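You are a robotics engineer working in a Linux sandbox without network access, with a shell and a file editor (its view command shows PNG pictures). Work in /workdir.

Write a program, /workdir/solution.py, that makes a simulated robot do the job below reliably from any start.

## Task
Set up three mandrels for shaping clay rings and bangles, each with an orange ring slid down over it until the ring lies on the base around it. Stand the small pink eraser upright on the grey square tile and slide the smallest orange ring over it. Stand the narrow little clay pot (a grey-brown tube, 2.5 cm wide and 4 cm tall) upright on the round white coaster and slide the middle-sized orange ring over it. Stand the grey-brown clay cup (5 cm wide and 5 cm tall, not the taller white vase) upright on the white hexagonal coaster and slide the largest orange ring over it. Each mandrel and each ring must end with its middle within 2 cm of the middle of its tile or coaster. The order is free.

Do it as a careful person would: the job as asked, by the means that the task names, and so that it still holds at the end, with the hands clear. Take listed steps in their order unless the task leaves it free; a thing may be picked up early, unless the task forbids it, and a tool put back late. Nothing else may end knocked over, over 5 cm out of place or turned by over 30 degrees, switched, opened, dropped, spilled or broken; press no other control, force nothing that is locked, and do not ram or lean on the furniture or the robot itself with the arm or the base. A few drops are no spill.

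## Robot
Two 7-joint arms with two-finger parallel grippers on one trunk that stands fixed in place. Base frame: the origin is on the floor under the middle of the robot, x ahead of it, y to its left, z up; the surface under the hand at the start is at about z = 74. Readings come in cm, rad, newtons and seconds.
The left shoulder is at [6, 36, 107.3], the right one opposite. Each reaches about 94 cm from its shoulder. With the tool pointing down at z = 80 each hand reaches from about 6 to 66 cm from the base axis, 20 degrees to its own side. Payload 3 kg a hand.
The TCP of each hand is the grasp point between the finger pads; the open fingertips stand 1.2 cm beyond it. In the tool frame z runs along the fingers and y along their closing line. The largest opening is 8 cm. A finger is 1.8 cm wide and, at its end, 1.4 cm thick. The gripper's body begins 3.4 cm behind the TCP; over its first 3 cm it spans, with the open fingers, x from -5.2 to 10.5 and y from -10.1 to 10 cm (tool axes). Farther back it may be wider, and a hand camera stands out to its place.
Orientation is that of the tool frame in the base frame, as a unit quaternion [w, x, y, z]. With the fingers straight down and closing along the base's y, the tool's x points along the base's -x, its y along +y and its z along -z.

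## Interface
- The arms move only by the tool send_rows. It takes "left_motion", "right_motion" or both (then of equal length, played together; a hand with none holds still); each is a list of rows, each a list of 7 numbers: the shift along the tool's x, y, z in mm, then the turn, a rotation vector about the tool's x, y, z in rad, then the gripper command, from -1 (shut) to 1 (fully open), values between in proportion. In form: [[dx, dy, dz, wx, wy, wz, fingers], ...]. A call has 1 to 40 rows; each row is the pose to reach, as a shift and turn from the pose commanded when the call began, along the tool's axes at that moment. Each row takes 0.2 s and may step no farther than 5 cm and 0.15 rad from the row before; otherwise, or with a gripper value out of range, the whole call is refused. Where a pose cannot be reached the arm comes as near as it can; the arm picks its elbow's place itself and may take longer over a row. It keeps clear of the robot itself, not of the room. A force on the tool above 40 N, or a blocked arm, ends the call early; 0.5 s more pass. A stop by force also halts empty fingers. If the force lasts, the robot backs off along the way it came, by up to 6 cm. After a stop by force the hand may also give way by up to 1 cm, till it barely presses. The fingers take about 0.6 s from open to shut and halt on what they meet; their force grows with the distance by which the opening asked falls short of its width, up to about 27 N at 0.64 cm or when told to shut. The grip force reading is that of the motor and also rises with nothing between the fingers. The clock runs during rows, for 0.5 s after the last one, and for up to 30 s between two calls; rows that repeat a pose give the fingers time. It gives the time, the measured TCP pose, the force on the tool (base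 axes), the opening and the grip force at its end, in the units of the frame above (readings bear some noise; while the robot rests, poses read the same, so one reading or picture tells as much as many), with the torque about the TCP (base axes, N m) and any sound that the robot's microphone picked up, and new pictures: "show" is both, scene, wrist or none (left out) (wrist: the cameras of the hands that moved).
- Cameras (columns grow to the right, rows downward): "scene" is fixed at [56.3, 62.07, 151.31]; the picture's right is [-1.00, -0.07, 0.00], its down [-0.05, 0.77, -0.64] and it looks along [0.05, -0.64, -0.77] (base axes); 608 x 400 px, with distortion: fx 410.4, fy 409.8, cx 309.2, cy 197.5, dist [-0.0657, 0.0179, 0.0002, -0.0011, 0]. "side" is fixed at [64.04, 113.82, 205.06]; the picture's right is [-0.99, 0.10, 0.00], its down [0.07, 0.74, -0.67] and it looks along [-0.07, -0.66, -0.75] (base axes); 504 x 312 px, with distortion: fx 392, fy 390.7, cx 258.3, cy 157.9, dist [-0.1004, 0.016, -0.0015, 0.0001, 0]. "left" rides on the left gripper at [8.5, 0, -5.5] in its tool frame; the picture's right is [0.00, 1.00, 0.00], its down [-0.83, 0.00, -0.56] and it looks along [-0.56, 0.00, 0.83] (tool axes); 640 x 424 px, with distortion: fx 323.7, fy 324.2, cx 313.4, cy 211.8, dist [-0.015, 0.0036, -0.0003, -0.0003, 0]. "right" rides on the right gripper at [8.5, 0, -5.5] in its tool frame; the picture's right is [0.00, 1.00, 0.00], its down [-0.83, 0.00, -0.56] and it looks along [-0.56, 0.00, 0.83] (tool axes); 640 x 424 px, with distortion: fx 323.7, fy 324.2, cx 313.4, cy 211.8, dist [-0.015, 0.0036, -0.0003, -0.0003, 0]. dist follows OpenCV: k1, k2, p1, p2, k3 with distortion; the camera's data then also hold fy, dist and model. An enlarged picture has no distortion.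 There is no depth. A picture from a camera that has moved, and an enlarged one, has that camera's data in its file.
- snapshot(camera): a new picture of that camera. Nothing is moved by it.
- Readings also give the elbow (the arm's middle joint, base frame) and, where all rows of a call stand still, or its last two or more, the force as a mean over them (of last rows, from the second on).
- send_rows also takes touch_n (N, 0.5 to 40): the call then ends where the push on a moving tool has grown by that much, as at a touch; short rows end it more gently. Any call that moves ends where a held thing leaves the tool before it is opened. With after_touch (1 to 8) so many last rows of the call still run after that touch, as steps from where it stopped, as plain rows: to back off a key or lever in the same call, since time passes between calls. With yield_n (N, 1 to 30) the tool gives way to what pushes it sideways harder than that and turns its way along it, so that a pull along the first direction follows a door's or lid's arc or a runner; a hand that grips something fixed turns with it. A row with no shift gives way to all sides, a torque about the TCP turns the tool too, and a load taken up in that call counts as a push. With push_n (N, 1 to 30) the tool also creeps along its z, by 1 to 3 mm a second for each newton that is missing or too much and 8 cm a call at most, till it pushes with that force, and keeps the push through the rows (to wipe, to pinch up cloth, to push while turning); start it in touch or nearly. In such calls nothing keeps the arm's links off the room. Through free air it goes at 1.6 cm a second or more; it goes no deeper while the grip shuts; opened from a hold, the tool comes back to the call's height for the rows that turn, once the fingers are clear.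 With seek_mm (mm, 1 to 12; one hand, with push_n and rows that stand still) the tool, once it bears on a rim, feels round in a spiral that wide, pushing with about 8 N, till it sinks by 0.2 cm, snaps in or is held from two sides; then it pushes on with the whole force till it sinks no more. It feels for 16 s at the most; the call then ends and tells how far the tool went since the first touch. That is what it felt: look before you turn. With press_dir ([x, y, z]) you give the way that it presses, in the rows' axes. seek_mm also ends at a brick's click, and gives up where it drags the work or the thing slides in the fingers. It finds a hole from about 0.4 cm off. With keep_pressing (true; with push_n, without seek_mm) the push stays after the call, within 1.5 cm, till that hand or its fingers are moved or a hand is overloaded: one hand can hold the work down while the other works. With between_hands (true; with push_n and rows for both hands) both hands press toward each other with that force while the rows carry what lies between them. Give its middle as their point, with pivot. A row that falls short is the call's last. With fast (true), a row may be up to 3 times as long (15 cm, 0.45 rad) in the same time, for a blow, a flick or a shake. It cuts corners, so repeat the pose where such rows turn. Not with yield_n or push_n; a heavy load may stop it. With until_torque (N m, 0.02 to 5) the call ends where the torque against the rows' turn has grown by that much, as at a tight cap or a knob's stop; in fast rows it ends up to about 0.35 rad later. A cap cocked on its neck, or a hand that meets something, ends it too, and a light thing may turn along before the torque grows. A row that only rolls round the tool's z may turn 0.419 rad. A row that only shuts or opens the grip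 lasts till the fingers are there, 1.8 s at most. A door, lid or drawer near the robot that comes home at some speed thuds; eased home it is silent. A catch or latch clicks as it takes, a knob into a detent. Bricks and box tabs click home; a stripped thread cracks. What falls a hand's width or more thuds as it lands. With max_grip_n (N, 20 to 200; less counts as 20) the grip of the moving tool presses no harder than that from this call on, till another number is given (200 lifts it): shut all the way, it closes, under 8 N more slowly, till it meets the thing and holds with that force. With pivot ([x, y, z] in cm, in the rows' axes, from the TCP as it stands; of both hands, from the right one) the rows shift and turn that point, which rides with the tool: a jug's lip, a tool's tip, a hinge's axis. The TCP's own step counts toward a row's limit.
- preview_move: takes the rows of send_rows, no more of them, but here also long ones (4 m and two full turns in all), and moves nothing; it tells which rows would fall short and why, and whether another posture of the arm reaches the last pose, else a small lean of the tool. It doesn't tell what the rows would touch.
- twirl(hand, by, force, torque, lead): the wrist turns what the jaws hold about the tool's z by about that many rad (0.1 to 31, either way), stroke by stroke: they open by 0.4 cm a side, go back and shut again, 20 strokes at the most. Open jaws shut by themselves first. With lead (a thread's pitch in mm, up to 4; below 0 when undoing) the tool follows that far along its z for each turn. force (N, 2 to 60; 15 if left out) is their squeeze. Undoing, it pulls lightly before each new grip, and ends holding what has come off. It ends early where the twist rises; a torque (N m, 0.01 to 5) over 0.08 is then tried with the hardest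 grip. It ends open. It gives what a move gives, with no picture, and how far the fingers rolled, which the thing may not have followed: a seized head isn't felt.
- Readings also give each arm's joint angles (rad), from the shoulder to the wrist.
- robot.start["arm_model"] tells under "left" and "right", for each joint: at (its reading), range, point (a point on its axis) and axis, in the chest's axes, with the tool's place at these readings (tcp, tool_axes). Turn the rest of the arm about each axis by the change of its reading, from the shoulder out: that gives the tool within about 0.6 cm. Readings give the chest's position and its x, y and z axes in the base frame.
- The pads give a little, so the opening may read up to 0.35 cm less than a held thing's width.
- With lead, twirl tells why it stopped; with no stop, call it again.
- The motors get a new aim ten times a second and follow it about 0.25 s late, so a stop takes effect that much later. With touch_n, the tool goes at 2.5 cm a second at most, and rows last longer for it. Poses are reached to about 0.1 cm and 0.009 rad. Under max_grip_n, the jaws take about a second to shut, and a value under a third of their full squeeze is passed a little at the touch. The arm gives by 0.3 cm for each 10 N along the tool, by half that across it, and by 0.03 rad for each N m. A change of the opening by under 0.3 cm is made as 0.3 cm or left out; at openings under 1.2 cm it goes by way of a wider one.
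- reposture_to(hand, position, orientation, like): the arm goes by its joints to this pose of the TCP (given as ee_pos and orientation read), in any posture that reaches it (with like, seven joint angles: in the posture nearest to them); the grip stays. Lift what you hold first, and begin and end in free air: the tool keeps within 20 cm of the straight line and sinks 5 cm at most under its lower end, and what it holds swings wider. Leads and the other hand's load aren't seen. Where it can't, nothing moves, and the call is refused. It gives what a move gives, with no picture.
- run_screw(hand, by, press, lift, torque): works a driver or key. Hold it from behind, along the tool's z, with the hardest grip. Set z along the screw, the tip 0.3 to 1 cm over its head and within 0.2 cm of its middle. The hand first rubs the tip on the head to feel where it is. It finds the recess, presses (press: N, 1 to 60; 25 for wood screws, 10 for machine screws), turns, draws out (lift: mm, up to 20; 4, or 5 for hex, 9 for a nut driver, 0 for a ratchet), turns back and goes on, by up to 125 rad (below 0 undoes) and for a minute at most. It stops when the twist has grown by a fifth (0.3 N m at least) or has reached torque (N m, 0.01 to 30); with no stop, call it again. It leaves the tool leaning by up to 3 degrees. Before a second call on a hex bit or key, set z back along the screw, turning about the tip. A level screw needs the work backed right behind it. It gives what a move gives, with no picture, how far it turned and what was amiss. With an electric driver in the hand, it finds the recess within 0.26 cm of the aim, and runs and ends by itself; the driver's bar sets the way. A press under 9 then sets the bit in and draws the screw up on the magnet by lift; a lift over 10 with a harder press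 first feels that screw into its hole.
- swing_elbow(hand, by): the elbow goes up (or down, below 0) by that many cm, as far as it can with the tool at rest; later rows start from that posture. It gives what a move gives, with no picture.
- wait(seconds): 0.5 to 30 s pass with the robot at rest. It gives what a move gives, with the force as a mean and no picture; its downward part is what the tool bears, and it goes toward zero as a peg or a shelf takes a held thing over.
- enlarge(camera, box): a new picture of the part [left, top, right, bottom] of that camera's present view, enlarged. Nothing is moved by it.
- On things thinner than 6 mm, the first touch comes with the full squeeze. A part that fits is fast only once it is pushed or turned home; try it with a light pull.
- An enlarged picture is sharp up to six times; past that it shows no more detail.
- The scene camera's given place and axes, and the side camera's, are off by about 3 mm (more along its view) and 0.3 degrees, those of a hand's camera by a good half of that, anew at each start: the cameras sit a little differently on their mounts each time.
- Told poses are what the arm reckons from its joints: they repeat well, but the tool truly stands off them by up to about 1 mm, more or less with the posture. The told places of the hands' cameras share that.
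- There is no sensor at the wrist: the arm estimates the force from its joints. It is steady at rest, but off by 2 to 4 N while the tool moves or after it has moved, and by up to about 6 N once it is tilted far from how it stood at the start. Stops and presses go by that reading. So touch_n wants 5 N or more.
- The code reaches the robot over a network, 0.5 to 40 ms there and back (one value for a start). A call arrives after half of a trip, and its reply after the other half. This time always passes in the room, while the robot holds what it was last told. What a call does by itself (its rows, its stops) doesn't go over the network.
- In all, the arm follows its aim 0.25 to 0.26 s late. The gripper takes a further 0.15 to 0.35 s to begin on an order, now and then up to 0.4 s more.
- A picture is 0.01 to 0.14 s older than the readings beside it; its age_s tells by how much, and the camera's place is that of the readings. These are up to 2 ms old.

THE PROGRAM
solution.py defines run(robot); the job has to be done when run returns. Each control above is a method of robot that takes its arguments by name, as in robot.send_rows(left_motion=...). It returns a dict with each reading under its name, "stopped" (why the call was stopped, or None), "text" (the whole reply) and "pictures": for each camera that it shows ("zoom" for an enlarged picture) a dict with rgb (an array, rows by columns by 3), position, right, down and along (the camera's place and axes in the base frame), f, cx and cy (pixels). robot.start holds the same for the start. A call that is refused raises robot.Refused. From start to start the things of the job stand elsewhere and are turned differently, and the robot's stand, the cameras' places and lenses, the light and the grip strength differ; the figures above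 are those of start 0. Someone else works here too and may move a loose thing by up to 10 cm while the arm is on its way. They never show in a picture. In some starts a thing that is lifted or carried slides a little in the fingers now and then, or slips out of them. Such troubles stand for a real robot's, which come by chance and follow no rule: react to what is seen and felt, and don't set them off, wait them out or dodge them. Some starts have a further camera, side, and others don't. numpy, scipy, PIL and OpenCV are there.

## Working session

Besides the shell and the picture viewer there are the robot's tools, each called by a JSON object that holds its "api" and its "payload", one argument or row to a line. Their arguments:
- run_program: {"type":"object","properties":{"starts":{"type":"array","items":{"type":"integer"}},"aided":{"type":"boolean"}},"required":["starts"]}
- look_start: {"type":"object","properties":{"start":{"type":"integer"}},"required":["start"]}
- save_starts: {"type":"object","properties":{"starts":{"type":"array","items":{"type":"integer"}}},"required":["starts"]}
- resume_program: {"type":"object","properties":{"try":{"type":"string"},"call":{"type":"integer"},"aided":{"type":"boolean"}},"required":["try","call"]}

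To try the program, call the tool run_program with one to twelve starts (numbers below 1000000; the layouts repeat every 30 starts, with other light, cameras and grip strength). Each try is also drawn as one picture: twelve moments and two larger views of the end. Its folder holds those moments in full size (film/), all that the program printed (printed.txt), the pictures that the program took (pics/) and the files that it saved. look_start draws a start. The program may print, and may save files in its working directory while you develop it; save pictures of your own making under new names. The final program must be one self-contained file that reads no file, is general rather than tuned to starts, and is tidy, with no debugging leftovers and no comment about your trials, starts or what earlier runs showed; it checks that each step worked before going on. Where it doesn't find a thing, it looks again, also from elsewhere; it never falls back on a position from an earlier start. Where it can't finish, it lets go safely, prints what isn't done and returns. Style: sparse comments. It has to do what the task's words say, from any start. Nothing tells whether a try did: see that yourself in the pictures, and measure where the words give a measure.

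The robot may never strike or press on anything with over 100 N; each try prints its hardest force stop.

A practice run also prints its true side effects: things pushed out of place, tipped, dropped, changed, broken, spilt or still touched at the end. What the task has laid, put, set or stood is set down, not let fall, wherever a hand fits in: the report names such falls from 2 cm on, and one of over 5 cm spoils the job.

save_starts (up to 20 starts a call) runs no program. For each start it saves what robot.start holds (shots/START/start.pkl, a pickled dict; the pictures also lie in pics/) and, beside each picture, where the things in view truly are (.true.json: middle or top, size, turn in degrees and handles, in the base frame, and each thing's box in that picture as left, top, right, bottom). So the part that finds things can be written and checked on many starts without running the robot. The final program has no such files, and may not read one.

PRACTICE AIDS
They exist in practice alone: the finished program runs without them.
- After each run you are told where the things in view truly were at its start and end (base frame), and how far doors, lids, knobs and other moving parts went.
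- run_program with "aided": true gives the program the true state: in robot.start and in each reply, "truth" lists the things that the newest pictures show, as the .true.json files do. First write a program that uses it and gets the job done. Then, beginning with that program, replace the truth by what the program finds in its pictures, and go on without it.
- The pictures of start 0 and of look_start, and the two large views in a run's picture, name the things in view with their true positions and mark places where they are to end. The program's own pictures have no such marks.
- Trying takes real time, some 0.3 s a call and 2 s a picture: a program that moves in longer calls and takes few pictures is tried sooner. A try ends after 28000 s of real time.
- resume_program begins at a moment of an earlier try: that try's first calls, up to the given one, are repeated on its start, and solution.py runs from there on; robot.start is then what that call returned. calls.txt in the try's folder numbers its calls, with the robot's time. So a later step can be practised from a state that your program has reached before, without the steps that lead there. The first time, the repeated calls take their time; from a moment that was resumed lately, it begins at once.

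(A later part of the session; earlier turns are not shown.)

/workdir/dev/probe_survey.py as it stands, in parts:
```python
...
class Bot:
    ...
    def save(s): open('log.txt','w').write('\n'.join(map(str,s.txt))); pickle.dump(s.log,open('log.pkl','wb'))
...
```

```bash
cd /workdir && cat dev/src/a_head.py; cat dev/spotcrop.py; cat dev/replay.py
```

```text
"""Stand three mandrels on their bases and slide an orange ring down over each.

Lengths are in cm. A pose is [x, y, z, yaw, tilt] in the base frame, angles in degrees: the jaws
close along a level line, and a positive tilt raises the side that carries the hand camera.
"""
import contextlib
import itertools
from dataclasses import dataclass, field, replace

import cv2
import numpy as np
from scipy import ndimage
from scipy.spatial.transform import Rotation

TABLE = 74.0
BENCH_DEPTH = 44.0
WALL_GAP = 5.0
CELL = 0.5
SHOULDER = (6.0, 36.0)
UP = np.array([0.0, 0.0, 1.0])
PAD = np.array([0.0, 0.0, 0.35])
TINT = np.array([[1, 0, 0], [-1, -1, 0.15], [0, 1, 0]])
HANDS = ('left', 'right')
SIDE = {'left': 1, 'right': -1}


@dataclass(frozen=True)
class Kind:
    """Profile: (radius, level) up the outside. Tint: redness, blueness and lightness, less the bench's."""
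    label: str
    profile: tuple
    tint: tuple
    contrast: float
    bore: float = 0.0
    grip_depth: float = 0.0
    corners: int = 0

    @property
    def radius(self):
        return max(self.profile)[0]

    @property
    def height(self):
        return self.profile[-1][1]


PINK, ORANGE, CLAY = (0.28, -0.06, -0.01), (0.31, -0.22, -0.03), (0, 0.025, -0.05)
GREY, WHITE = (-0.01, 0.02, 0), (-0.08, 0.12, 0.05)
KINDS = {
    'large': Kind('largest ring', ((3.08, 0), (3.24, 1.8), (3.24, 2)), ORANGE, 0.68, 2.96, 0.25),
    'middle': Kind('middle-sized ring', ((2.3, 0), (2.43, 1.8), (2.43, 2)), ORANGE, 0.68, 2.18, 0.5),
    'small': Kind('smallest ring', ((1.57, 0), (1.72, 1.8), (1.72, 2)), ORANGE, 0.68, 1.47, 0.5),
    'cup': Kind('clay cup', ((2.2, 0), (2.42, 4.8), (2.3, 5.0)), CLAY, 0.55, 1.9, 1.3),
    'pot': Kind('clay pot', ((1.11, 0), (1.18, 0.2), (1.2, 3.8), (1.05, 3.95)), CLAY, 0.62, 0.9, 1.1),
    'eraser': Kind('pink eraser', ((0.8, 0), (0.86, 0.6), (0.86, 1.6), (0.65, 2.15), (0.33, 2.4)), PINK, 0.62, 0, 0.85),
    'hex': Kind('hexagonal coaster', ((3.65, 0), (3.8, 0.56), (3.67, 0.7)), WHITE, 0.66, corners=6),
    'round': Kind('round coaster', ((3.52, 0), (3.8, 0.58), (3.7, 0.7)), WHITE, 0.66),
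    'tile': Kind('square tile', ((4.45, 0), (4.75, 0.45), (4.62, 0.7)), GREY, 0.47, corners=4),
}
SETS = (('tile', 'eraser', 'small'), ('round', 'pot', 'middle'), ('hex', 'cup', 'large'))
BASES, MANDRELS, RINGS = zip(*SETS)


class Trouble(Exception):
    """A step went wrong in a way that planning again may mend, after a look round the spot if one is given."""

    def __init__(self, what, spot=None):
        super().__init__(what)
        self.spot = spot


@dataclass(eq=False)
class Thing:
    name: str
    centre: np.ndarray
    axes: np.ndarray = field(default_factory=lambda: np.eye(3))

    @property
    def axis(self):
        return self.axes[:, 2]

    @property
    def kind(self):
        return KINDS[self.name]

    @property
    def upright(self):
        return self.axis[2] > 0.97

    def span(self, dimension):
        """Extent along x, y or z."""
        along = min(abs(self.axis[dimension]), 1.0)
        return along * self.kind.height + np.sqrt(1 - along ** 2) * 2 * self.kind.radius

    @property
    def rise(self):
        return self.span(2) / 2

    @property
    def top(self):
        return self.centre[2] + self.rise

    @property
    def foot(self):
        return self.centre[2] - self.rise

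    def apart(self, other):
        return np.linalg.norm(self.centre[:2] - other.centre[:2])

    def distance(self, points):
        local = (points - self.centre) @ self.axes
        across, over = np.hypot(local[..., 0], local[..., 1]), abs(local[..., 2]) - self.kind.height / 2
        out = across - self.kind.radius
        if self.name in RINGS:
            out = np.maximum(out, self.kind.bore - across)
        return np.hypot(np.maximum(out, 0), np.maximum(over, 0)) + np.minimum(np.maximum(out, over), 0)

    def circle(self, radius, level, count=32):
        """The corners of a loop round the axis, at a level over the foot."""
        angle = np.linspace(0, 2 * np.pi, self.kind.corners or count, endpoint=False)
        local = np.column_stack([radius * np.cos(angle), radius * np.sin(angle), 0 * angle + level - self.kind.height / 2])
        return self.centre + local @ self.axes.T

    def carried(self, origin, axes):
        return Thing(self.name, origin + axes @ self.centre, axes @ self.axes)

    def relative(self, origin, axes):
        return Thing(self.name, (self.centre - origin) @ axes, axes.T @ self.axes)


def turning(vector):
    return Rotation.from_rotvec(vector).as_matrix()


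def standing(name, spot, floor=TABLE, turn=0.0):
    return Thing(name, np.array([spot[0], spot[1], floor + KINDS[name].height / 2]), turning(turn * UP))


def lying(name, spot, floor=TABLE, turn=0.0):
    return Thing(name, np.array([spot[0], spot[1], floor + KINDS[name].radius]), turning(turn * UP) @ turning([0, np.pi / 2, 0]))


def unit(vector):
    return vector / (np.linalg.norm(vector, axis=-1, keepdims=True) + 1e-9)


def camera_side(yaw):
    yaw = np.radians(yaw)
    return np.stack([-np.cos(yaw), -np.sin(yaw), np.zeros_like(yaw)], -1)


def tool_axes(poses):
    side, tilt = camera_side(poses[..., 3]), np.radians(poses[..., 4:])
    x, z = side * np.cos(tilt) + UP * np.sin(tilt), side * np.sin(tilt) - UP * np.cos(tilt)
    return np.stack([x, np.cross(z, x), z], -1)


def to_base(poses, points):
    return poses[..., None, :3] + points @ np.swapaxes(tool_axes(poses), -1, -2)


def shifted(poses, shift):
    poses = poses + np.zeros(np.shape(shift)[:-1] + (5,))
    poses[..., :3] += shift
    return poses


def between(first, last, count):
    return np.linspace(*np.broadcast_arrays(first, last), count, axis=-2)


def grid(*axes):
    return np.array(list(itertools.product(*axes)), float)


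"""spotcrop.py RUN x y z first last [half] : crops of the run's pictures round a point"""
import sys,glob,json
import numpy as np, cv2
from PIL import Image, ImageDraw
run=sys.argv[1]; p=np.array(list(map(float,sys.argv[2:5]))); a,b=int(sys.argv[5]),int(sys.argv[6]); half=int(sys.argv[7]) if len(sys.argv)>7 else 50
tiles=[]
for f in sorted(glob.glob(f'/workdir/runs/{run}/pics/*.json')):
    n=int(f.split('/')[-1][:3])
    if not a<=n<=b: continue
    d=json.load(open(f)); im=Image.open(f[:-5]+'.png').convert('RGB')
    v=np.array([d['right'],d['down'],d['along']])@(p-d['position'])
    if v[2]<=0: continue
    u,w=d['cx']+d['f']*v[0]/v[2],d['cy']+d['f']*v[1]/v[2]
    if not(0<u<im.size[0] and 0<w<im.size[1]): continue
    c=im.crop((int(u-half),int(w-half),int(u+half),int(w+half))).resize((200,200),Image.LANCZOS)
    ImageDraw.Draw(c).text((2,2),f.split('/')[-1][:-5],fill=(255,255,0)); tiles.append(c)
C=7; out=Image.new('RGB',(200*C,200*((len(tiles)+C-1)//C)))
for i,t in enumerate(tiles): out.paste(t,(200*(i%C),200*(i//C)))
out.save(sys.argv[8] if len(sys.argv)>8 else '/workdir/dev/m1.png'); print(len(tiles))
"""Rebuilds the first survey of a run from its pictures."""
from off import *
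import json,glob
from PIL import Image
class Stub:
    def __init__(s,start): s.start=start
def run_shots(run):
    s=int(run.split('start')[-1]); start=pickle.load(open(f'/workdir/shots/{s}/start.pkl','rb')); J=Job(Stub(start)); B=J.body
    rel={}
    for h in HANDS:
        p=start['pictures'][h]; rel[h]=np.array([p['right'],p['down'],p['along']])@B.tool(h)[1]
    shots={}
    for f in sorted(glob.glob(f'/workdir/runs/{run}/pics/*.json')):
        n=int(f.split('/')[-1][:3]); h=f.split('_')[-1][:-5]
        if n==0 or h not in HANDS: continue
        d=json.load(open(f)); d['rgb']=np.array(Image.open(f[:-5]+'.png').convert('RGB')); d['position']=np.array(d['position'])
        ax=np.array([d['right'],d['down'],d['along']]).T@rel[h]
        shots[n]=Shot(h,d,d['position']-ax@B.mount[h],ax,8.0)
    return J,shots
def survey(run,k=0):
    J,shots=run_shots(run); first=list(shots.values())[18*k:18*k+18]
    def sweep():
        for h in HANDS: J.body.calibrate([s for s in first if s.hand==h])
        return [J.body.view(s) for s in first]
    J.sweep=sweep; keep={}; J.look_round=lambda spot:print("LEAD",spot)
    review=J.review
    def rev(names,chart): keep['chart']=chart; review(names,chart)
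    J.review=rev; J.survey(); J.review=review
    return J,keep['chart'],shots
if __name__=='__main__':
    for run in sys.argv[1:]:
        J,chart,_=survey(run); print(run,'edge',J.edge,'missing',J.missing())
        T=true_things(int(run.split('start')[-1]))
        for n in J.missing():
            o=J.others(n); t=T[n]; print(n,t.centre,'like',likeness(t,chart.views,o),[(x.count,round(x.match(t.centre[None],np.eye(3)[None],.04)[0]/x.count,2),np.median(x.tints(),0)) for x in outlines(t,chart.views,o)])
            m=chart.match(standing(n,(0,0))); i=np.rint((t.centre[:2]-chart.corner)/chart.CELL).astype(int); print('chart',chart.corner,i,m[max(i[0]-3,0):i[0]+4,i[1]-3:i[1]+4].max(),m.max())
            print([ (p.centre.round(1).tolist()) for p in chart.proposals([standing(n,(0,0))])])
            f=fit(t,chart.views,o,[.3,.3,.1,0],UP,(.03,.03,1,.09)); print('fit',f.centre,likeness(f,chart.views,o))
```

```bash
cd /workdir && python3 dev/spotcrop.py 045_start1042 54.8 -15.0 75.2 1 215 70
```

```text
35
```

View /workdir/dev/m1.png

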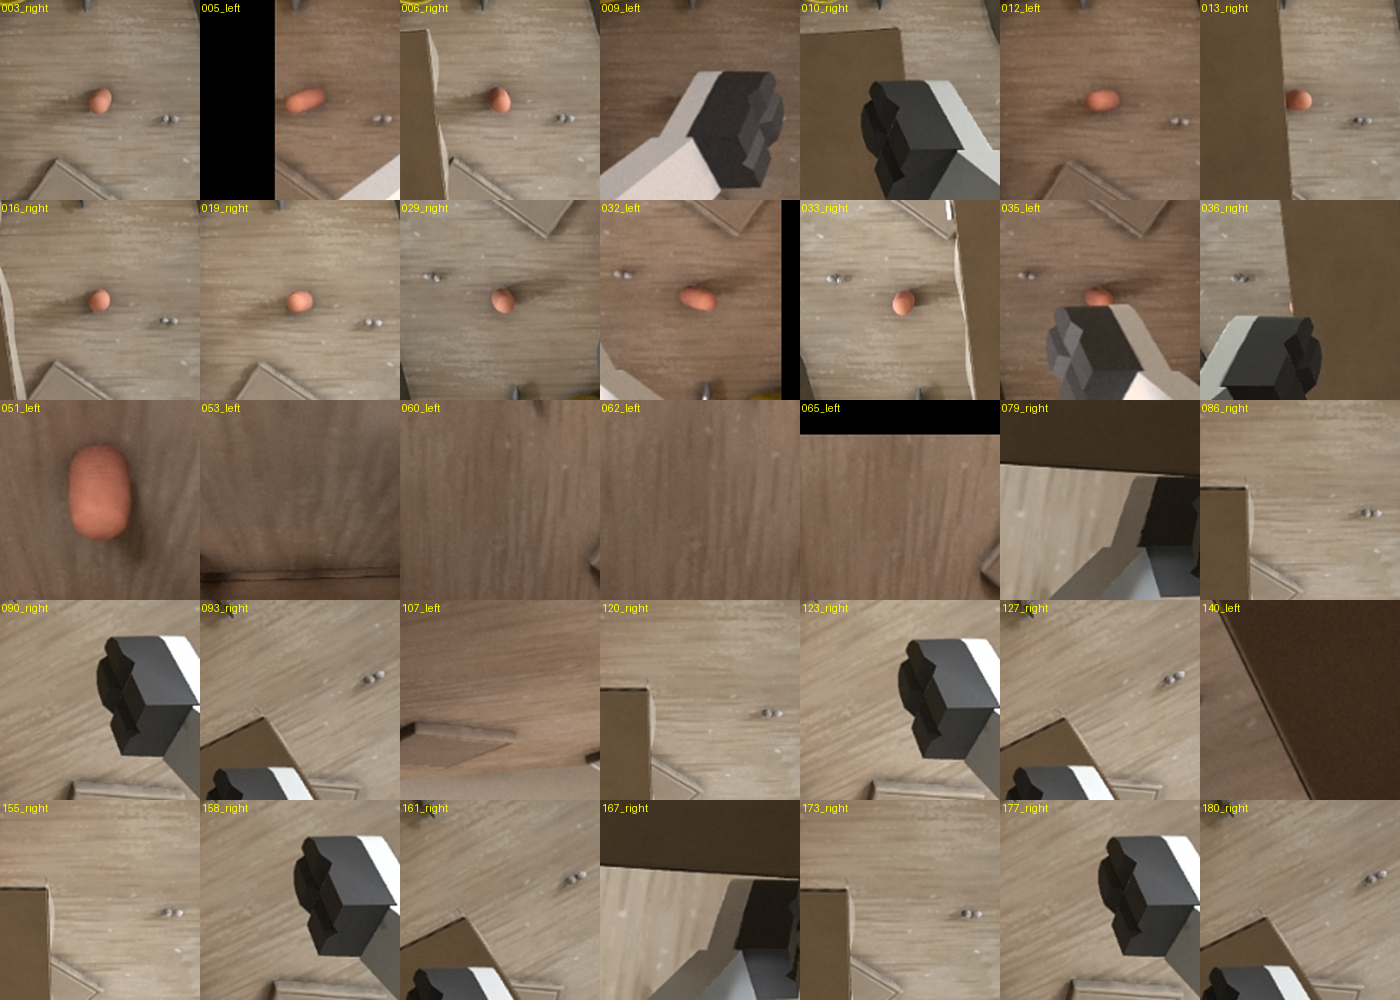

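{"api": "save_starts", "payload": {
  "starts": [1042,1046,1049,1040]
}}

```text
shots/1042: start.pkl, pics/000_scene.true.json, pics/000_right.true.json, pics/000_left.true.json, pics/000_side.true.json
shots/1046: start.pkl, pics/000_scene.true.json, pics/000_right.true.json, pics/000_left.true.json, pics/000_side.true.json
shots/1049: start.pkl, pics/000_scene.true.json, pics/000_right.true.json, pics/000_left.true.json, pics/000_side.true.json
shots/1040: start.pkl, pics/000_scene.true.json, pics/000_right.true.json, pics/000_left.true.json, pics/000_side.true.json
```

```bash
cd /workdir && cat > dev/mont.py <<'EOF'
"""mont.py RUN n n n ... : montage of whole pictures"""
import sys,glob
from PIL import Image, ImageDraw
run=sys.argv[1]; fs=[glob.glob(f'/workdir/runs/{run}/pics/{int(n):03d}_*.png')[0] for n in sys.argv[2:]]
C=3; W,H=533,353
out=Image.new('RGB',(W*C,H*((len(fs)+C-1)//C)))
for i,f in enumerate(fs):
    im=Image.open(f).convert('RGB').resize((W,H),Image.LANCZOS); ImageDraw.Draw(im).text((2,2),f.split('/')[-1][:-4],fill=(255,255,0)); out.paste(im,(W*(i%C),H*(i//C)))
out.save('/workdir/dev/m1.png')
EOF
python3 dev/mont.py 045_start1042 51 53 60 62 65 79 86 90 93 107 140 167
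```

```text
(no output)
```

View /workdir/dev/m1.png

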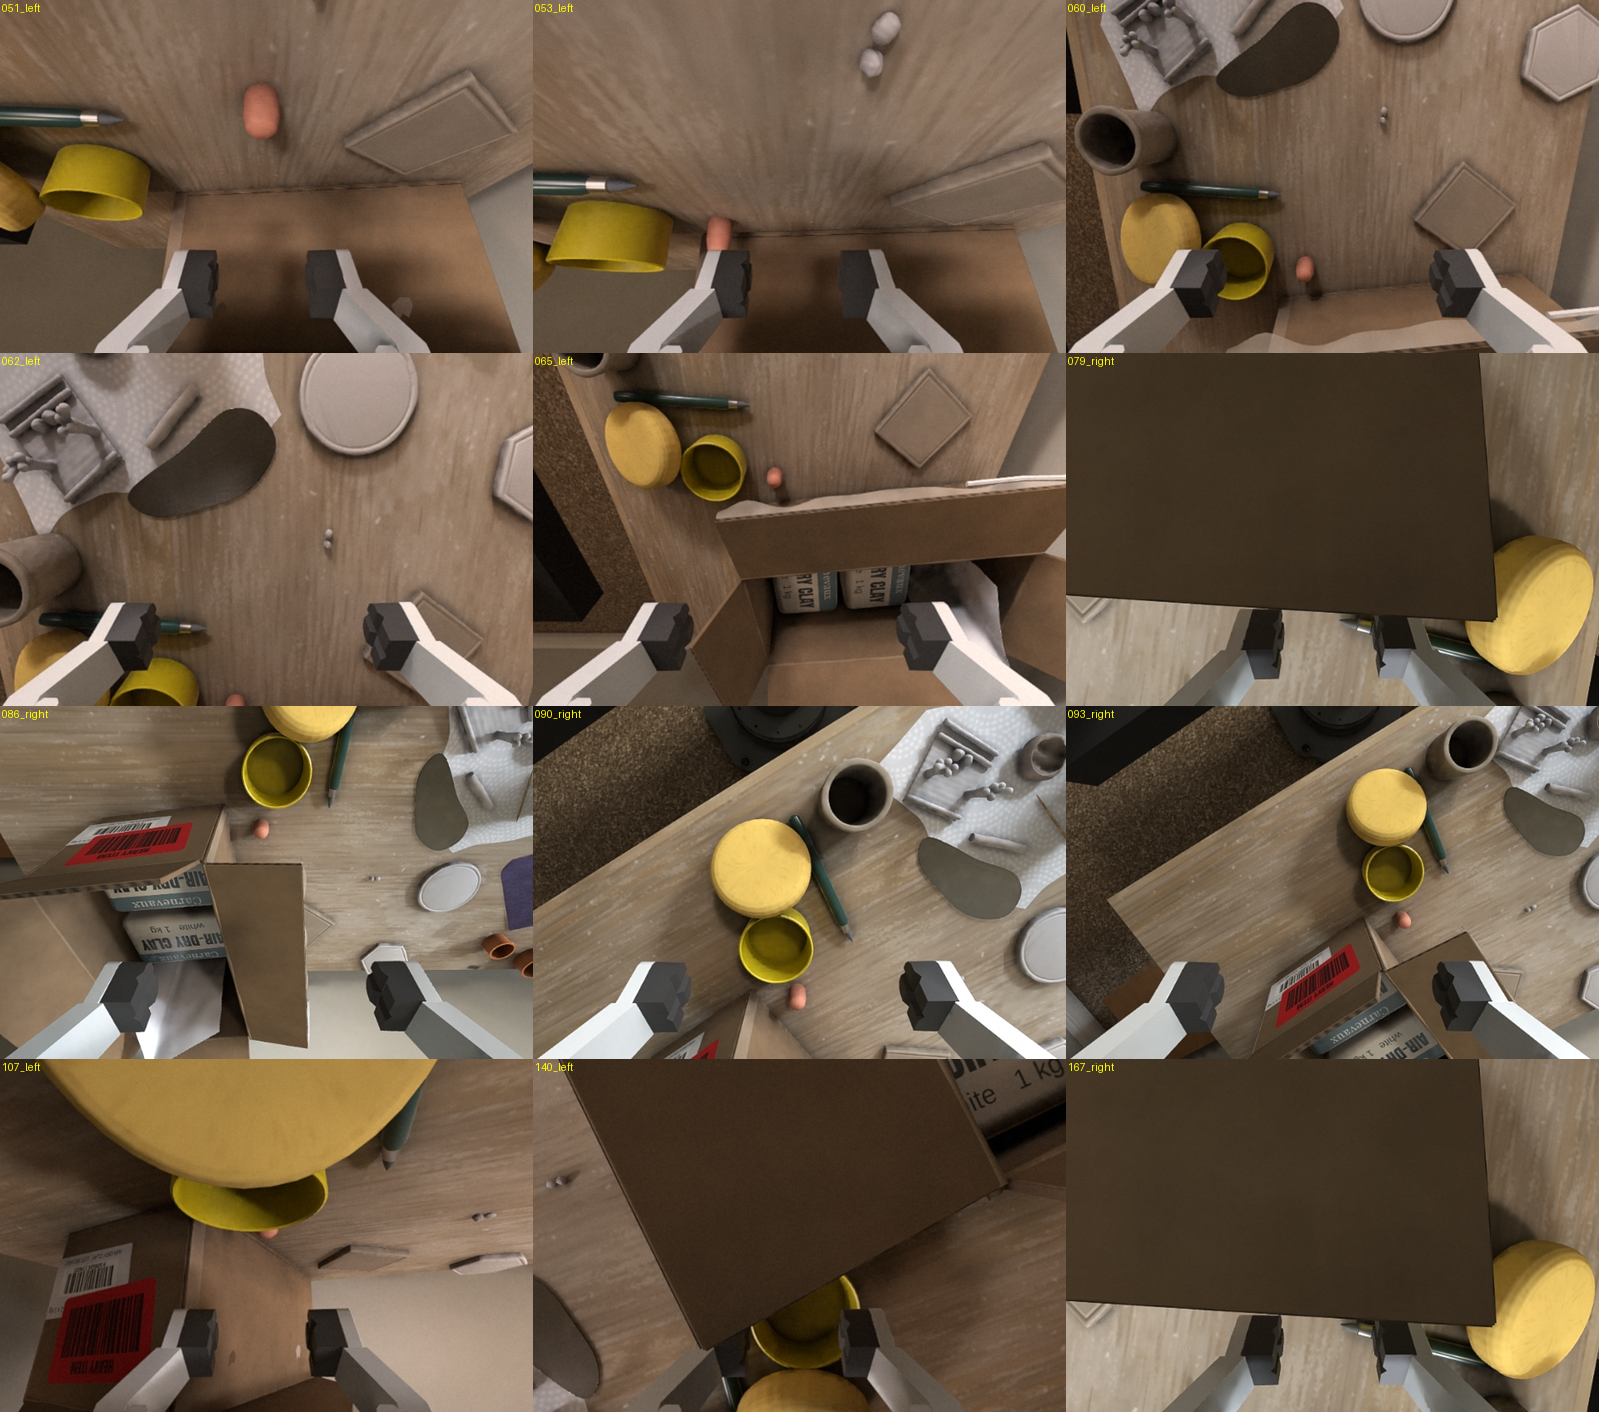

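```bash
cd /workdir && cat dev/src/c_room.py dev/src/e_plan.py
```

```text
class Carton:
    """The open cardboard box. Its flaps overhang the bench, and are given a wide berth on their outer sides."""
    name = 'carton'
    SIZE = np.array([12.1, 6.8, 12.4])
    FLAP = 6.75
    FLAPS = (((0, 1, 0), 78), ((0, -1, 0), 26), ((-1, 0, 0), 22), ((1, 0, 0), 48))

    def __init__(self, x, y, turn):
        origin, turned = np.array([x, y, TABLE]), turning(turn * UP)
        self.slabs, self.points = [(origin + self.SIZE * UP / 2, turned, self.SIZE * [1, 1, 0.5])], []
        for out, angle in self.FLAPS:
            out, across, angle = np.array(out), np.cross(out, UP), np.radians(angle)
            along = out * np.sin(angle) + UP * np.cos(angle)
            middle = origin + turned @ (out * (self.SIZE - 0.15) + UP * (self.SIZE[2] - 0.3 * abs(out[0])) + along * self.FLAP / 2)
            axes = turned @ np.column_stack([along, across, np.cross(along, across)])
            half = np.array([self.FLAP / 2, abs(across) @ self.SIZE - 0.15, 1.1])
            self.slabs.append((middle + 0.7 * axes[:, 2], axes, half))
            self.points.extend(middle + grid(np.linspace(-0.9, 0.9, 4), np.linspace(-0.95, 0.95, 8), [0]) * half @ axes.T)

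    def distance(self, points):
        return np.min([np.linalg.norm(np.maximum(abs((points - middle) @ axes) - half, 0), axis=-1)
                       for middle, axes, half in self.slabs], 0)

    def hide_in(self, view):
        for middle, axes, half in self.slabs:
            view.hide(middle + grid(*[(-1, 1)] * 3) * half @ axes.T)


def distances(solid):
    """How far each cell of a three-dimensional grid lies from the nearest solid one."""
    layers = np.moveaxis(~solid, -1, 0).astype(np.uint8, order='C')
    level = np.array([np.minimum(cv2.distanceTransform(layer, cv2.DIST_L2, cv2.DIST_MASK_PRECISE), 200) ** 2 for layer in layers])
    heights = np.arange(len(layers), dtype=np.float32)[:, None, None]
    return CELL * np.stack([np.sqrt((level + (heights - height) ** 2).min(0)) for height in heights], -1)


def find_carton(points):
    """Matches the flaps to the high stereo points."""
    corner, shape = np.array([20, -70, TABLE + 8]), (160, 280, 28)
    cells = np.rint((points[points[:, 2] > TABLE + 7] - corner) / CELL).astype(int)
    solid = np.zeros(shape, bool)
    solid[tuple(cells[((cells >= 0) & (cells < shape)).all(1)].T)] = True
    near = np.exp(-(distances(solid) / 0.8) ** 2)
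    model, best, place = np.array(Carton(0, 0, 0).points), 0.0, None
    for turn in np.radians(range(0, 360, 4)):
        offsets = np.rint((model @ turning(-turn * UP) - corner * UP) / CELL).astype(int)
        match = sum(np.roll(near[..., z], (-x, -y), (0, 1)) for x, y, z in offsets) / len(offsets)
        if match.max() > best:
            best, place = match.max(), np.append(corner[:2] + CELL * np.argwhere(match == match.max())[0], turn)

    def worth(trials):
        flaps = model @ turning(-trials[:, 2:] * UP) + (trials * [1, 1, 0])[:, None]
        return ndimage.map_coordinates(near, ((flaps - corner) / CELL).T, order=1).sum(0)

    return Carton(*climb(worth, place, np.diag([0.1, 0.1, 0.001]), [0] * 3)[0]) if best > 0.4 else None


class Room:
    """Distance fields to the clutter, the wall and the things of the job."""
    SHAPE = (128, 256, 60)

    def __init__(self, edge, stereo, points, carton, things):
        self.edge = edge
        self.corner = np.array([edge - 56, -64, TABLE], np.float32)
        sure = points[:, 2] < TABLE + 7
        agree, through = stereo.votes(points[~sure])
        sure[~sure] = agree > 2 + through
        points = points[sure & (points[:, 0] > edge - BENCH_DEPTH) & (points[:, 0] < edge - 1.5)]
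        if carton:
            points = points[carton.distance(points) > np.where(points[:, 2] > TABLE + 7, 3.0, 0.5)]
        count = np.zeros(self.SHAPE, np.float32)
        np.add.at(count, self.index(points), 1)
        density = ndimage.uniform_filter(count, 3)
        # Low clutter is the median height of a column; tall things may overhang what is seen under them.
        above = ndimage.uniform_filter(count[..., 9::-1].cumsum(-1)[..., ::-1], (3, 3, 1))
        low = (above > 0.5 * above[..., :1]) & (above > 3)
        self.bare = low[..., 0] & ~low[..., 1] & self.wooden(stereo.views)
        low[..., :2] = low[..., 2:3]
        tall = (count > 0) & (density > 0.5)
        tall[..., :8] = False
        solid = np.maximum.accumulate(tall[..., ::-1], -1)[..., ::-1]
        hidden = solid & ~tall
        agree, through = stereo.votes(self.corner + CELL * np.argwhere(hidden))
        solid[hidden] = through < 2 + agree
        solid[..., :4] = solid[..., 4:5]
        solid = ndimage.binary_opening(solid, np.ones((2, 2, 2)))
        solid[..., :10] |= low
        solid |= tall
        for thing in things:
            near = self.around(thing, 14)
            solid[near] &= thing.distance(self.places(near)) > 1.3
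        # Broad, flat clutter may carry thin parts that stereo misses.
        flat = ndimage.binary_opening(solid[..., 2] & ~solid[..., 5], np.ones((3, 3)))
        suspect = ndimage.binary_dilation(flat, iterations=3)[..., None] & (CELL * np.arange(self.SHAPE[2]) <= 4)
        self.clutter = np.minimum(distances(solid), distances(suspect) + 0.7)
        for level in range(self.SHAPE[2] if carton else 0):
            layer = np.s_[:, :, level:level + 1]
            self.clutter[layer] = np.minimum(self.clutter[layer], carton.distance(self.places(layer)))
        self.field = self.clutter

    def places(self, block):
        return self.corner + CELL * np.stack(np.meshgrid(*[np.arange(size)[part] for size, part in zip(self.SHAPE, block)], indexing='ij'), -1)

    def wooden(self, views):
        votes = 0
        for view in views:
            log, free = (view.from_above(image, TABLE, self.corner, self.SHAPE, CELL) for image in (view.log, view.free))
            votes = votes + free * np.where((abs(log @ TINT - view.wood) < [0.07, 0.09, 0.07]).all(-1), 1, -1)
        return ndimage.median_filter(votes, 3) > 0

    def index(self, points):
        cells = np.rint((points - self.corner) / CELL).astype(np.int32)
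        return tuple(np.clip(cells[..., axis], 0, size - 1) for axis, size in enumerate(self.SHAPE))

    def around(self, thing, cells):
        return tuple(slice(max(middle - cells, 0), middle + cells) for middle in self.index(thing.centre))

    def furnish(self, things):
        self.field = self.clutter.copy()
        for thing in things:
            near = self.around(thing, 26)
            lenience = 0.6 if thing.name in BASES else 0.0
            self.field[near] = np.minimum(self.field[near], thing.distance(self.places(near)) + lenience)

    def gap(self, points):
        return np.minimum(self.to_obstacles(points), self.to_shoulders(points))

    def to_obstacles(self, points):
        cells = np.moveaxis((points - self.corner) / CELL, -1, 0)
        return np.minimum(ndimage.map_coordinates(self.field, cells, order=1, mode='nearest'), self.to_wall(points))

    @staticmethod
    def to_shoulders(points):
        return np.hypot(points[..., 0] - SHOULDER[0], abs(points[..., 1]) - SHOULDER[1]) - 12.5

    def to_wall(self, points):
        return self.edge + WALL_GAP - 0.3 - points[..., 0]

    def floor(self, reach):
        """For each column, the height from which up all is at least this far from anything."""
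        blocked = self.field < reach
        top = self.SHAPE[2] - blocked[..., ::-1].argmax(-1)
        return TABLE + np.maximum(blocked.any(-1) * top * CELL, reach)


@dataclass
class Route:
    """The way out from a grasp or a set-down: low, lifted, moved aside, and high enough to look."""
    hand: str
    poses: np.ndarray
    cost: float

    def moved(self, shift):
        return replace(self, poses=shifted(self.poses, shift))


@dataclass
class Goal:
    """Where a thing is to go: round a mandrel, off the middle of a base, or to a spot on the bench."""
    base: str = None
    mandrel: str = None
    spot: np.ndarray = field(default_factory=lambda: np.zeros(2))
    axes: np.ndarray = field(default_factory=lambda: np.eye(3))

    def point(self, things):
        if not self.base:
            return np.append(self.spot, TABLE)
        return np.append(things[self.mandrel or self.base].centre[:2] + self.spot, things[self.base].top)

    def tilt(self, load):
        """The hand's tilt that comes nearest to standing or laying the load as is wanted."""
        tilts = np.arange(-38, 58, 0.5)
        leans = np.arccos(np.clip((tool_axes(grid([0], [0], [0], [0], tilts)) @ load.axis)[:, 2], -1, 1))
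        return tilts[np.argmin(abs(leans - np.arccos(self.axes[2, 2])) + abs(tilts) / 1000)]


@dataclass
class Plan:
    name: str
    grasp: Route
    goal: Goal
    cost: float


def opening(load):
    return min(load.span(1) + 1.7, 8.0)


def in_hand(thing, pose):
    return thing.relative(pose[:3], tool_axes(pose))


def grasp_poses(thing, yaws, tilt):
    """Near the top of a thing that stands; one that lies is taken across its head, or end to end."""
    poses = grid([0], [0], [0], yaws, [tilt])
    load = in_hand(thing, poses[0])
    if thing.upright:
        offset = UP * (thing.rise - thing.kind.grip_depth)
    elif abs(load.axis[1]) < 0.7:
        offset = thing.axis * (thing.kind.height / 2 - 1.1)
    else:
        offset = UP * (thing.rise - 0.8)
    poses = shifted(poses, thing.centre + offset - tool_axes(poses) @ PAD)
    spheres = fingers(opening(load))
    lowest = (to_base(poses[0], spheres[:, :3])[:, 2] - spheres[:, 3]).min()
    return shifted(poses, max(thing.foot + 0.3 - lowest, 0) * UP)


def held(name, tilt):
    thing = standing(name, (0, 0))
    return in_hand(thing, grasp_poses(thing, [0], tilt)[0])


def cheapest(options):
    return min(options, key=lambda option: option.cost)


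class Planner:
    EASY, TOO_RISKY, AWKWARD = 14.0, 240.0, 200.0
    TILTS = (-34, -30, -24, -17, -9, 0, 12, 24, 34)
    STEEP_TILTS = (-38, -31, -20, 0, 24, 42, 50, 57)

    def __init__(self, room, body, things, failed):
        self.room, self.body, self.things, self.failed = room, body, things, failed

    def clear_of(self, *left_out):
        self.room.furnish(thing for name, thing in self.things.items() if name not in left_out)

    @staticmethod
    def yaws(hand):
        return -SIDE[hand] * np.arange(-90.0, 225, 10)

    def distrust(self, hand, poses):
        """A cost for poses like those at which something went wrong."""
        return sum(15 * np.exp(-(((poses - pose) / [4, 4, 6, 30, 20]) ** 2).sum(-1)) for other, pose in self.failed if other == hand)

    @staticmethod
    def burden(strain, wrists, gap):
        return strain.max(1) + 30 * np.exp((WRIST_RADIUS - gap(wrists).min((1, 2))) / 0.7)

    def routes(self, hand, lows, load, lift, look):
        """The safest route for each low pose, with the load given in the tool frame."""
        away = camera_side(lows[:, 3]) * np.where(lows[:, 4:] > 0, -1, 1)
        aside = np.array([0.0, 3, 5.5])[:, None, None]
        shifts = [0 * aside * UP, (0 * aside + lift) * UP, lift * UP + aside * (away + 0.35 * UP), (lift + look) * UP + aside * away]
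        low, lifted, moved, high = (shifted(lows, shift) for shift in shifts)
        samples = np.concatenate([between(low, lifted, 2 + int(lift)), between(lifted, moved, 4)[..., 1:, :],
                                  between(moved, shifted(moved, 12 * UP), 7)[..., 1:, :]], -2)
        costs = 0.2 * aside[..., 0] + 0.6 * (lows[:, 4] / 20) ** 2
        for spheres, weight, scale in ((fingers(opening(load), load), 12, 0.3), (HAND_SHAPE[hand], 20, 0.45)):
            gaps = self.room.gap(to_base(samples, spheres[:, :3])) - spheres[:, 3]
            risks = weight * np.exp(np.minimum(-gaps.min(-1) / scale, 6))
            costs = costs + 0.5 * risks[..., :-5].max(-1) + 0.7 * risks[..., -6:].max(-1) + (gaps < 0).sum((-1, -2))
        spheres = np.vstack([fingers(opening(load)), HAND_SHAPE[hand]])
        over_table = (to_base(lows, spheres[:, :3])[..., 2] - spheres[:, 3]).min(-1) - TABLE
        costs = costs + 10 * np.exp(np.minimum(-over_table / 0.15, 5))
        best = costs.argmin(0), np.arange(len(lows))
        poses = np.stack([low[best], lifted[best], moved[best], high[best]], 1)
        approach = np.concatenate([shifted(poses[:, 3:], [[[0, 0, 12], [0, 0, 6]]]), poses[:, [3, 2, 1, 0, 0]]], 1)
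        across = np.maximum(-SIDE[hand] * lows[:, 1] - 8, 0)
        costs = costs[best] + self.burden(*self.body.arms[hand].reach(approach), self.room.gap) + (across / 8) ** 2
        costs += abs(lows[:, 3] + 40 * SIDE[hand]) / 300 + self.distrust(hand, lows)
        return [Route(hand, *pair) for pair in zip(poses, costs)]

    def grasps(self, hand, thing):
        """The best route for each way in which the thing can sit in the hand."""
        self.clear_of(thing.name)
        if thing.upright:
            choices = itertools.product([self.yaws(hand)], self.TILTS)
        else:
            yaws = np.degrees(np.arctan2(thing.axis[1], thing.axis[0])) + np.arange(-450, 451, 90)
            choices = itertools.product(yaws[abs(yaws + 65 * SIDE[hand]) < 160, None], self.STEEP_TILTS)
        for yaws, tilt in choices:
            lows = grasp_poses(thing, yaws, tilt)
            yield cheapest(self.routes(hand, lows, in_hand(thing, lows[0]), 0.5, 6.5))

    def low_poses(self, load, goal, yaws, tilt):
        """Poses that set the load down at the goal, and how far it must fall for the hand to miss the mandrel."""
        lows = grid([0], [0], [0], yaws, [tilt])
        axes = tool_axes(lows)
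        lows = shifted(lows, goal.point(self.things) + load.carried(0, axes[0]).rise * UP - axes @ load.centre)
        fall, spheres = 0.0, to_base(lows[0], LEFT_HAND[:, :3])
        while goal.mandrel and (self.things[goal.mandrel].distance(spheres + fall * UP) - LEFT_HAND[:, 3]).min() < 0.3:
            fall += 0.1
        return shifted(lows, fall * UP), fall

    def set_downs(self, hand, load, goal, tilt):
        self.clear_of(load.name, goal.base, goal.mandrel)
        lows, fall = self.low_poses(load, goal, self.yaws(hand), tilt)
        lift, look = (KINDS[goal.mandrel].height + 0.6 - fall, 3.0) if goal.mandrel else (1.0, 3.5)
        leans = np.degrees(np.arccos(np.clip(tool_axes(lows) @ load.axis @ goal.axes[:, 2], -1, 1)))
        hides_base = bool(goal.base) and tilt > 40
        extras = 2 * fall ** 2 + (leans / (3 if goal.mandrel else 6)) ** 2 + 25 * hides_base
        near = leans < leans.min() + 12
        return [replace(route, cost=route.cost + extra) for route, extra in zip(self.routes(hand, lows[near], load, lift, look), extras[near])]

    def best_set_down(self, hand, load, goal):
        tilts = np.unique(np.clip(goal.tilt(load) + np.array([-8, -4, 0, 4, 8]), -42, 62))
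        return cheapest(route for tilt in tilts for route in self.set_downs(hand, load, goal, tilt))

    def transfer(self, thing, goal):
        """The grasp from which the thing is brought to the goal most safely, and the cost of both ends."""
        best = Plan(thing.name, None, goal, self.TOO_RISKY)
        for grasp in sorted((grasp for hand in HANDS for grasp in self.grasps(hand, thing)), key=lambda route: route.cost):
            if grasp.cost < best.cost:
                load = in_hand(thing, grasp.poses[0])
                cost = grasp.cost + cheapest(self.set_downs(grasp.hand, load, goal, goal.tilt(load))).cost
                best = cheapest([best, Plan(thing.name, grasp, goal, cost)])
        return best

    def plan(self, name, goal):
        """How to bring a thing to its goal, by way of a free spot if that is safer."""
        thing = self.things[name]
        best = self.transfer(thing, goal)
        for stop in self.stops(name, not thing.upright) if best.cost > self.EASY else []:
            if best.cost > self.EASY and (stop.apart(thing) > 3 or stop.axis @ thing.axis < 0.8):
                first = self.transfer(thing, Goal(spot=stop.centre[:2], axes=stop.axes))
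                if first.cost + 4 < best.cost:
                    best = cheapest([best, replace(first, cost=first.cost + 4 + self.transfer(stop, goal).cost)])
        return best

    def stops(self, name, also_lying):
        spot = self.free_spot(name).spot
        return [standing(name, spot)] + [lying(name, spot, TABLE, turn) for turn in np.radians([180, 135, 225, 90, 270]) if also_lying]

    def refuge(self, hand, load):
        """A goal and a route to be rid of the load, upright if the grasp allows it."""
        goals = [Goal(spot=stop.centre[:2], axes=stop.axes) for stop in self.stops(load.name, True)]
        return min(((goal, self.best_set_down(hand, load, goal)) for goal in goals), key=lambda pair: pair[1].cost - 30 * pair[0].axes[2, 2])

    def supposing(self, things):
        return Planner(self.room, self.body, {**self.things, **{thing.name: thing for thing in things}}, self.failed)

    def mandrel_goal(self, base, mandrel, ring):
        """Off the middle of the base where that leaves the hand more room to bring the ring."""
        slack = {'tile': 1.1, 'round': 1.0, 'hex': 0.4}[base]
        goals, costs = [], []
        for spot in np.vstack([[0, 0], slack * camera_side(np.arange(0.0, 360, 45))[:, :2]]):
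            goals.append(Goal(base, spot=spot))
            point = goals[-1].point(self.things)
            after = self.supposing([standing(mandrel, point, point[2])])
            costs.append(min(cheapest(after.set_downs(hand, held(ring, tilt), Goal(base, mandrel), tilt)).cost
                             for hand in HANDS for tilt in (-30, -17, 0, 24)) + spot @ spot)
            if costs[0] < 2.5:
                break
        return goals[np.argmin(costs)]

    def free_spot(self, name):
        """A bare, roomy place on the bench that both hands reach."""
        self.clear_of(name)
        spots = self.room.places(np.s_[:, :, :1])[:, :, 0]
        space = np.minimum(self.room.field[:, :, 2], distances(~self.room.bare[..., None])[..., 0] + 1.5)
        worth = (np.minimum(space - KINDS[name].radius, 3) + 0.3 * np.minimum(self.room.field[:, :, 16], 14)
                 - np.linalg.norm(spots[..., :2] - [min(self.room.edge - 22, 52), 0], axis=-1) ** 2 / 200)
        return Goal(spot=spots.reshape(-1, 3)[worth.argmax(), :2])

    def outlook(self, hands, spot, offset, turn, load):
        """The hand and the pose from which a camera best looks down on a spot, with the hand turned by about so much."""
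        self.room.furnish([])
        options = []
        for hand in hands:
            poses = shifted(grid((5, 0, -6), [0], TABLE + np.array([11, 16, 23]), self.yaws(hand)[::3], (0, 22)), np.append(spot[:2] + offset, 0))
            spheres = np.vstack([fingers(8.0, load), HAND_SHAPE[hand]])
            strain, wrists = self.body.arms[hand].reach(poses[:, None])
            gaps = np.minimum((self.room.gap(to_base(poses, spheres[:, :3])) - spheres[:, 3]).min(1),
                              self.room.to_obstacles(wrists[:, -1]).min(1) - WRIST_RADIUS)
            folded = np.maximum(WRIST_RADIUS + 2 - self.room.to_shoulders(wrists[:, -1]).min(1), 0)
            eyes = to_base(poses, self.body.mount[hand][None])[:, 0]
            sight = self.room.gap(between(np.append(spot[:2], TABLE + 3), eyes, 30)).min(1)
            slant = np.linalg.norm(eyes[:, :2] - spot[:2] - offset, axis=1) / (eyes[:, 2] - TABLE)
            change = abs(abs(poses - self.body.pose(hand)) - [0, 0, 0, turn, 0]) @ [0.05, 0.05, 0, 0.02, 0]
            costs = (np.exp(5 - 2 * gaps) + 3 * folded + 10 * np.exp(-sight) + strain[:, -1] + 3 * slant + 0.3 * poses[:, 2]
                     + change + self.distrust(hand, poses) + (max(-SIDE[hand] * spot[1] - 8, 0) / 8) ** 2)
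            options.append((costs.min(), hand, poses[costs.argmin()]))
        return min(options, key=lambda option: option[0])[1:]

    def awkwardness(self, hand, paths, twist=1.0):
        return self.burden(*self.body.arms[hand].follow(self.body.joints(hand), paths, twist), self.room.to_obstacles)

    def intrusions(self, paths, spheres, wrists):
        """For each pose, by how much hand or wrist is too near the wall, too low, and too near a shoulder."""
        radii = np.append(spheres[:, 3], [WRIST_RADIUS] * 2)
        sizes, size = np.unique(radii, return_inverse=True)
        floors = np.array([np.maximum(self.room.floor(radius + 1.5), TABLE + radius + 2.4) for radius in sizes])
        found = []
        for path, wrist in zip(paths, wrists):
            points = np.concatenate([to_base(path, spheres[:, :3]), wrist], 1)
            back = np.maximum(radii + 1 - self.room.to_wall(points), 0).max(-1)
            points[..., 0] -= back[:, None]
            short = (floors[(size, *self.room.index(points)[:2])] - points[..., 2]).max(-1)
            found.append([back, short, np.maximum(radii + 1 - self.room.to_shoulders(points), 0).max(-1)])
        return np.swapaxes(found, 0, 1)

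    def way(self, hand, onward, width, load):
        """A path to the first of these poses, round or over all that is in the way, and low when the hand carries."""
        self.clear_of()
        start, goal = self.body.pose(hand), onward[0]
        spots = np.vstack([grid(self.room.edge - np.array([8, 16, 26, 36]), range(-30, 41, 10)), (start + goal)[:2] / 2])
        turns = [*between(start, goal, 3)[:, 3:], *between(start, goal, 3)[:, 3:] * [1, 0]]
        vias = np.unique([[*spot, max(start[2], goal[2]), *turn] for spot in spots for turn in turns], axis=0)
        paths = np.concatenate([between(start, vias, 24), between(vias, goal, 24)[:, 1:]], 1)
        spheres = np.vstack([fingers(width, load), HAND_SHAPE[hand]])
        wrists = self.body.arms[hand].follow(self.body.joints(hand), paths)[1]
        back, short, cramped = self.intrusions(paths, spheres, wrists)
        paths[..., 0] -= back
        need = paths[..., 2] + (short if load else np.maximum(short + 1.5, 0))
        need[:, [0, -1]] = np.maximum(need[:, [0, -1]], [start[2], goal[2]])
        steps = np.linalg.norm(np.diff(paths, axis=1, prepend=paths[:, :1]) * [1, 1, 0, 0.15, 0.2], axis=-1)
        along = steps.cumsum(1)
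        paths[..., 2] = (need[:, None] - 0.8 * np.maximum(abs(along[:, None] - along[..., None]) - 2, 0)).max(-1)
        whole = np.concatenate([paths, np.tile(onward, (len(paths), 1, 1))], 1)
        awkward = np.array([self.awkwardness(hand, whole, twist) for twist in (0.35, 0.8)])
        costs = (steps * (1 + (paths[..., 2] - TABLE) * (0.3 if load else 0.02))).sum(1) + abs(np.diff(paths[..., 2])).sum(1)
        best = (costs + 20 * cramped.sum(1) + 25 * np.log1p(awkward / 8).sum(0)).argmin()
        path = paths[best]
        return np.vstack([shifted(start, (path[0, 2] - start[2]) * UP), path, shifted(goal, (path[-1, 2] - goal[2]) * UP), goal]), awkward[:, best].min()
```

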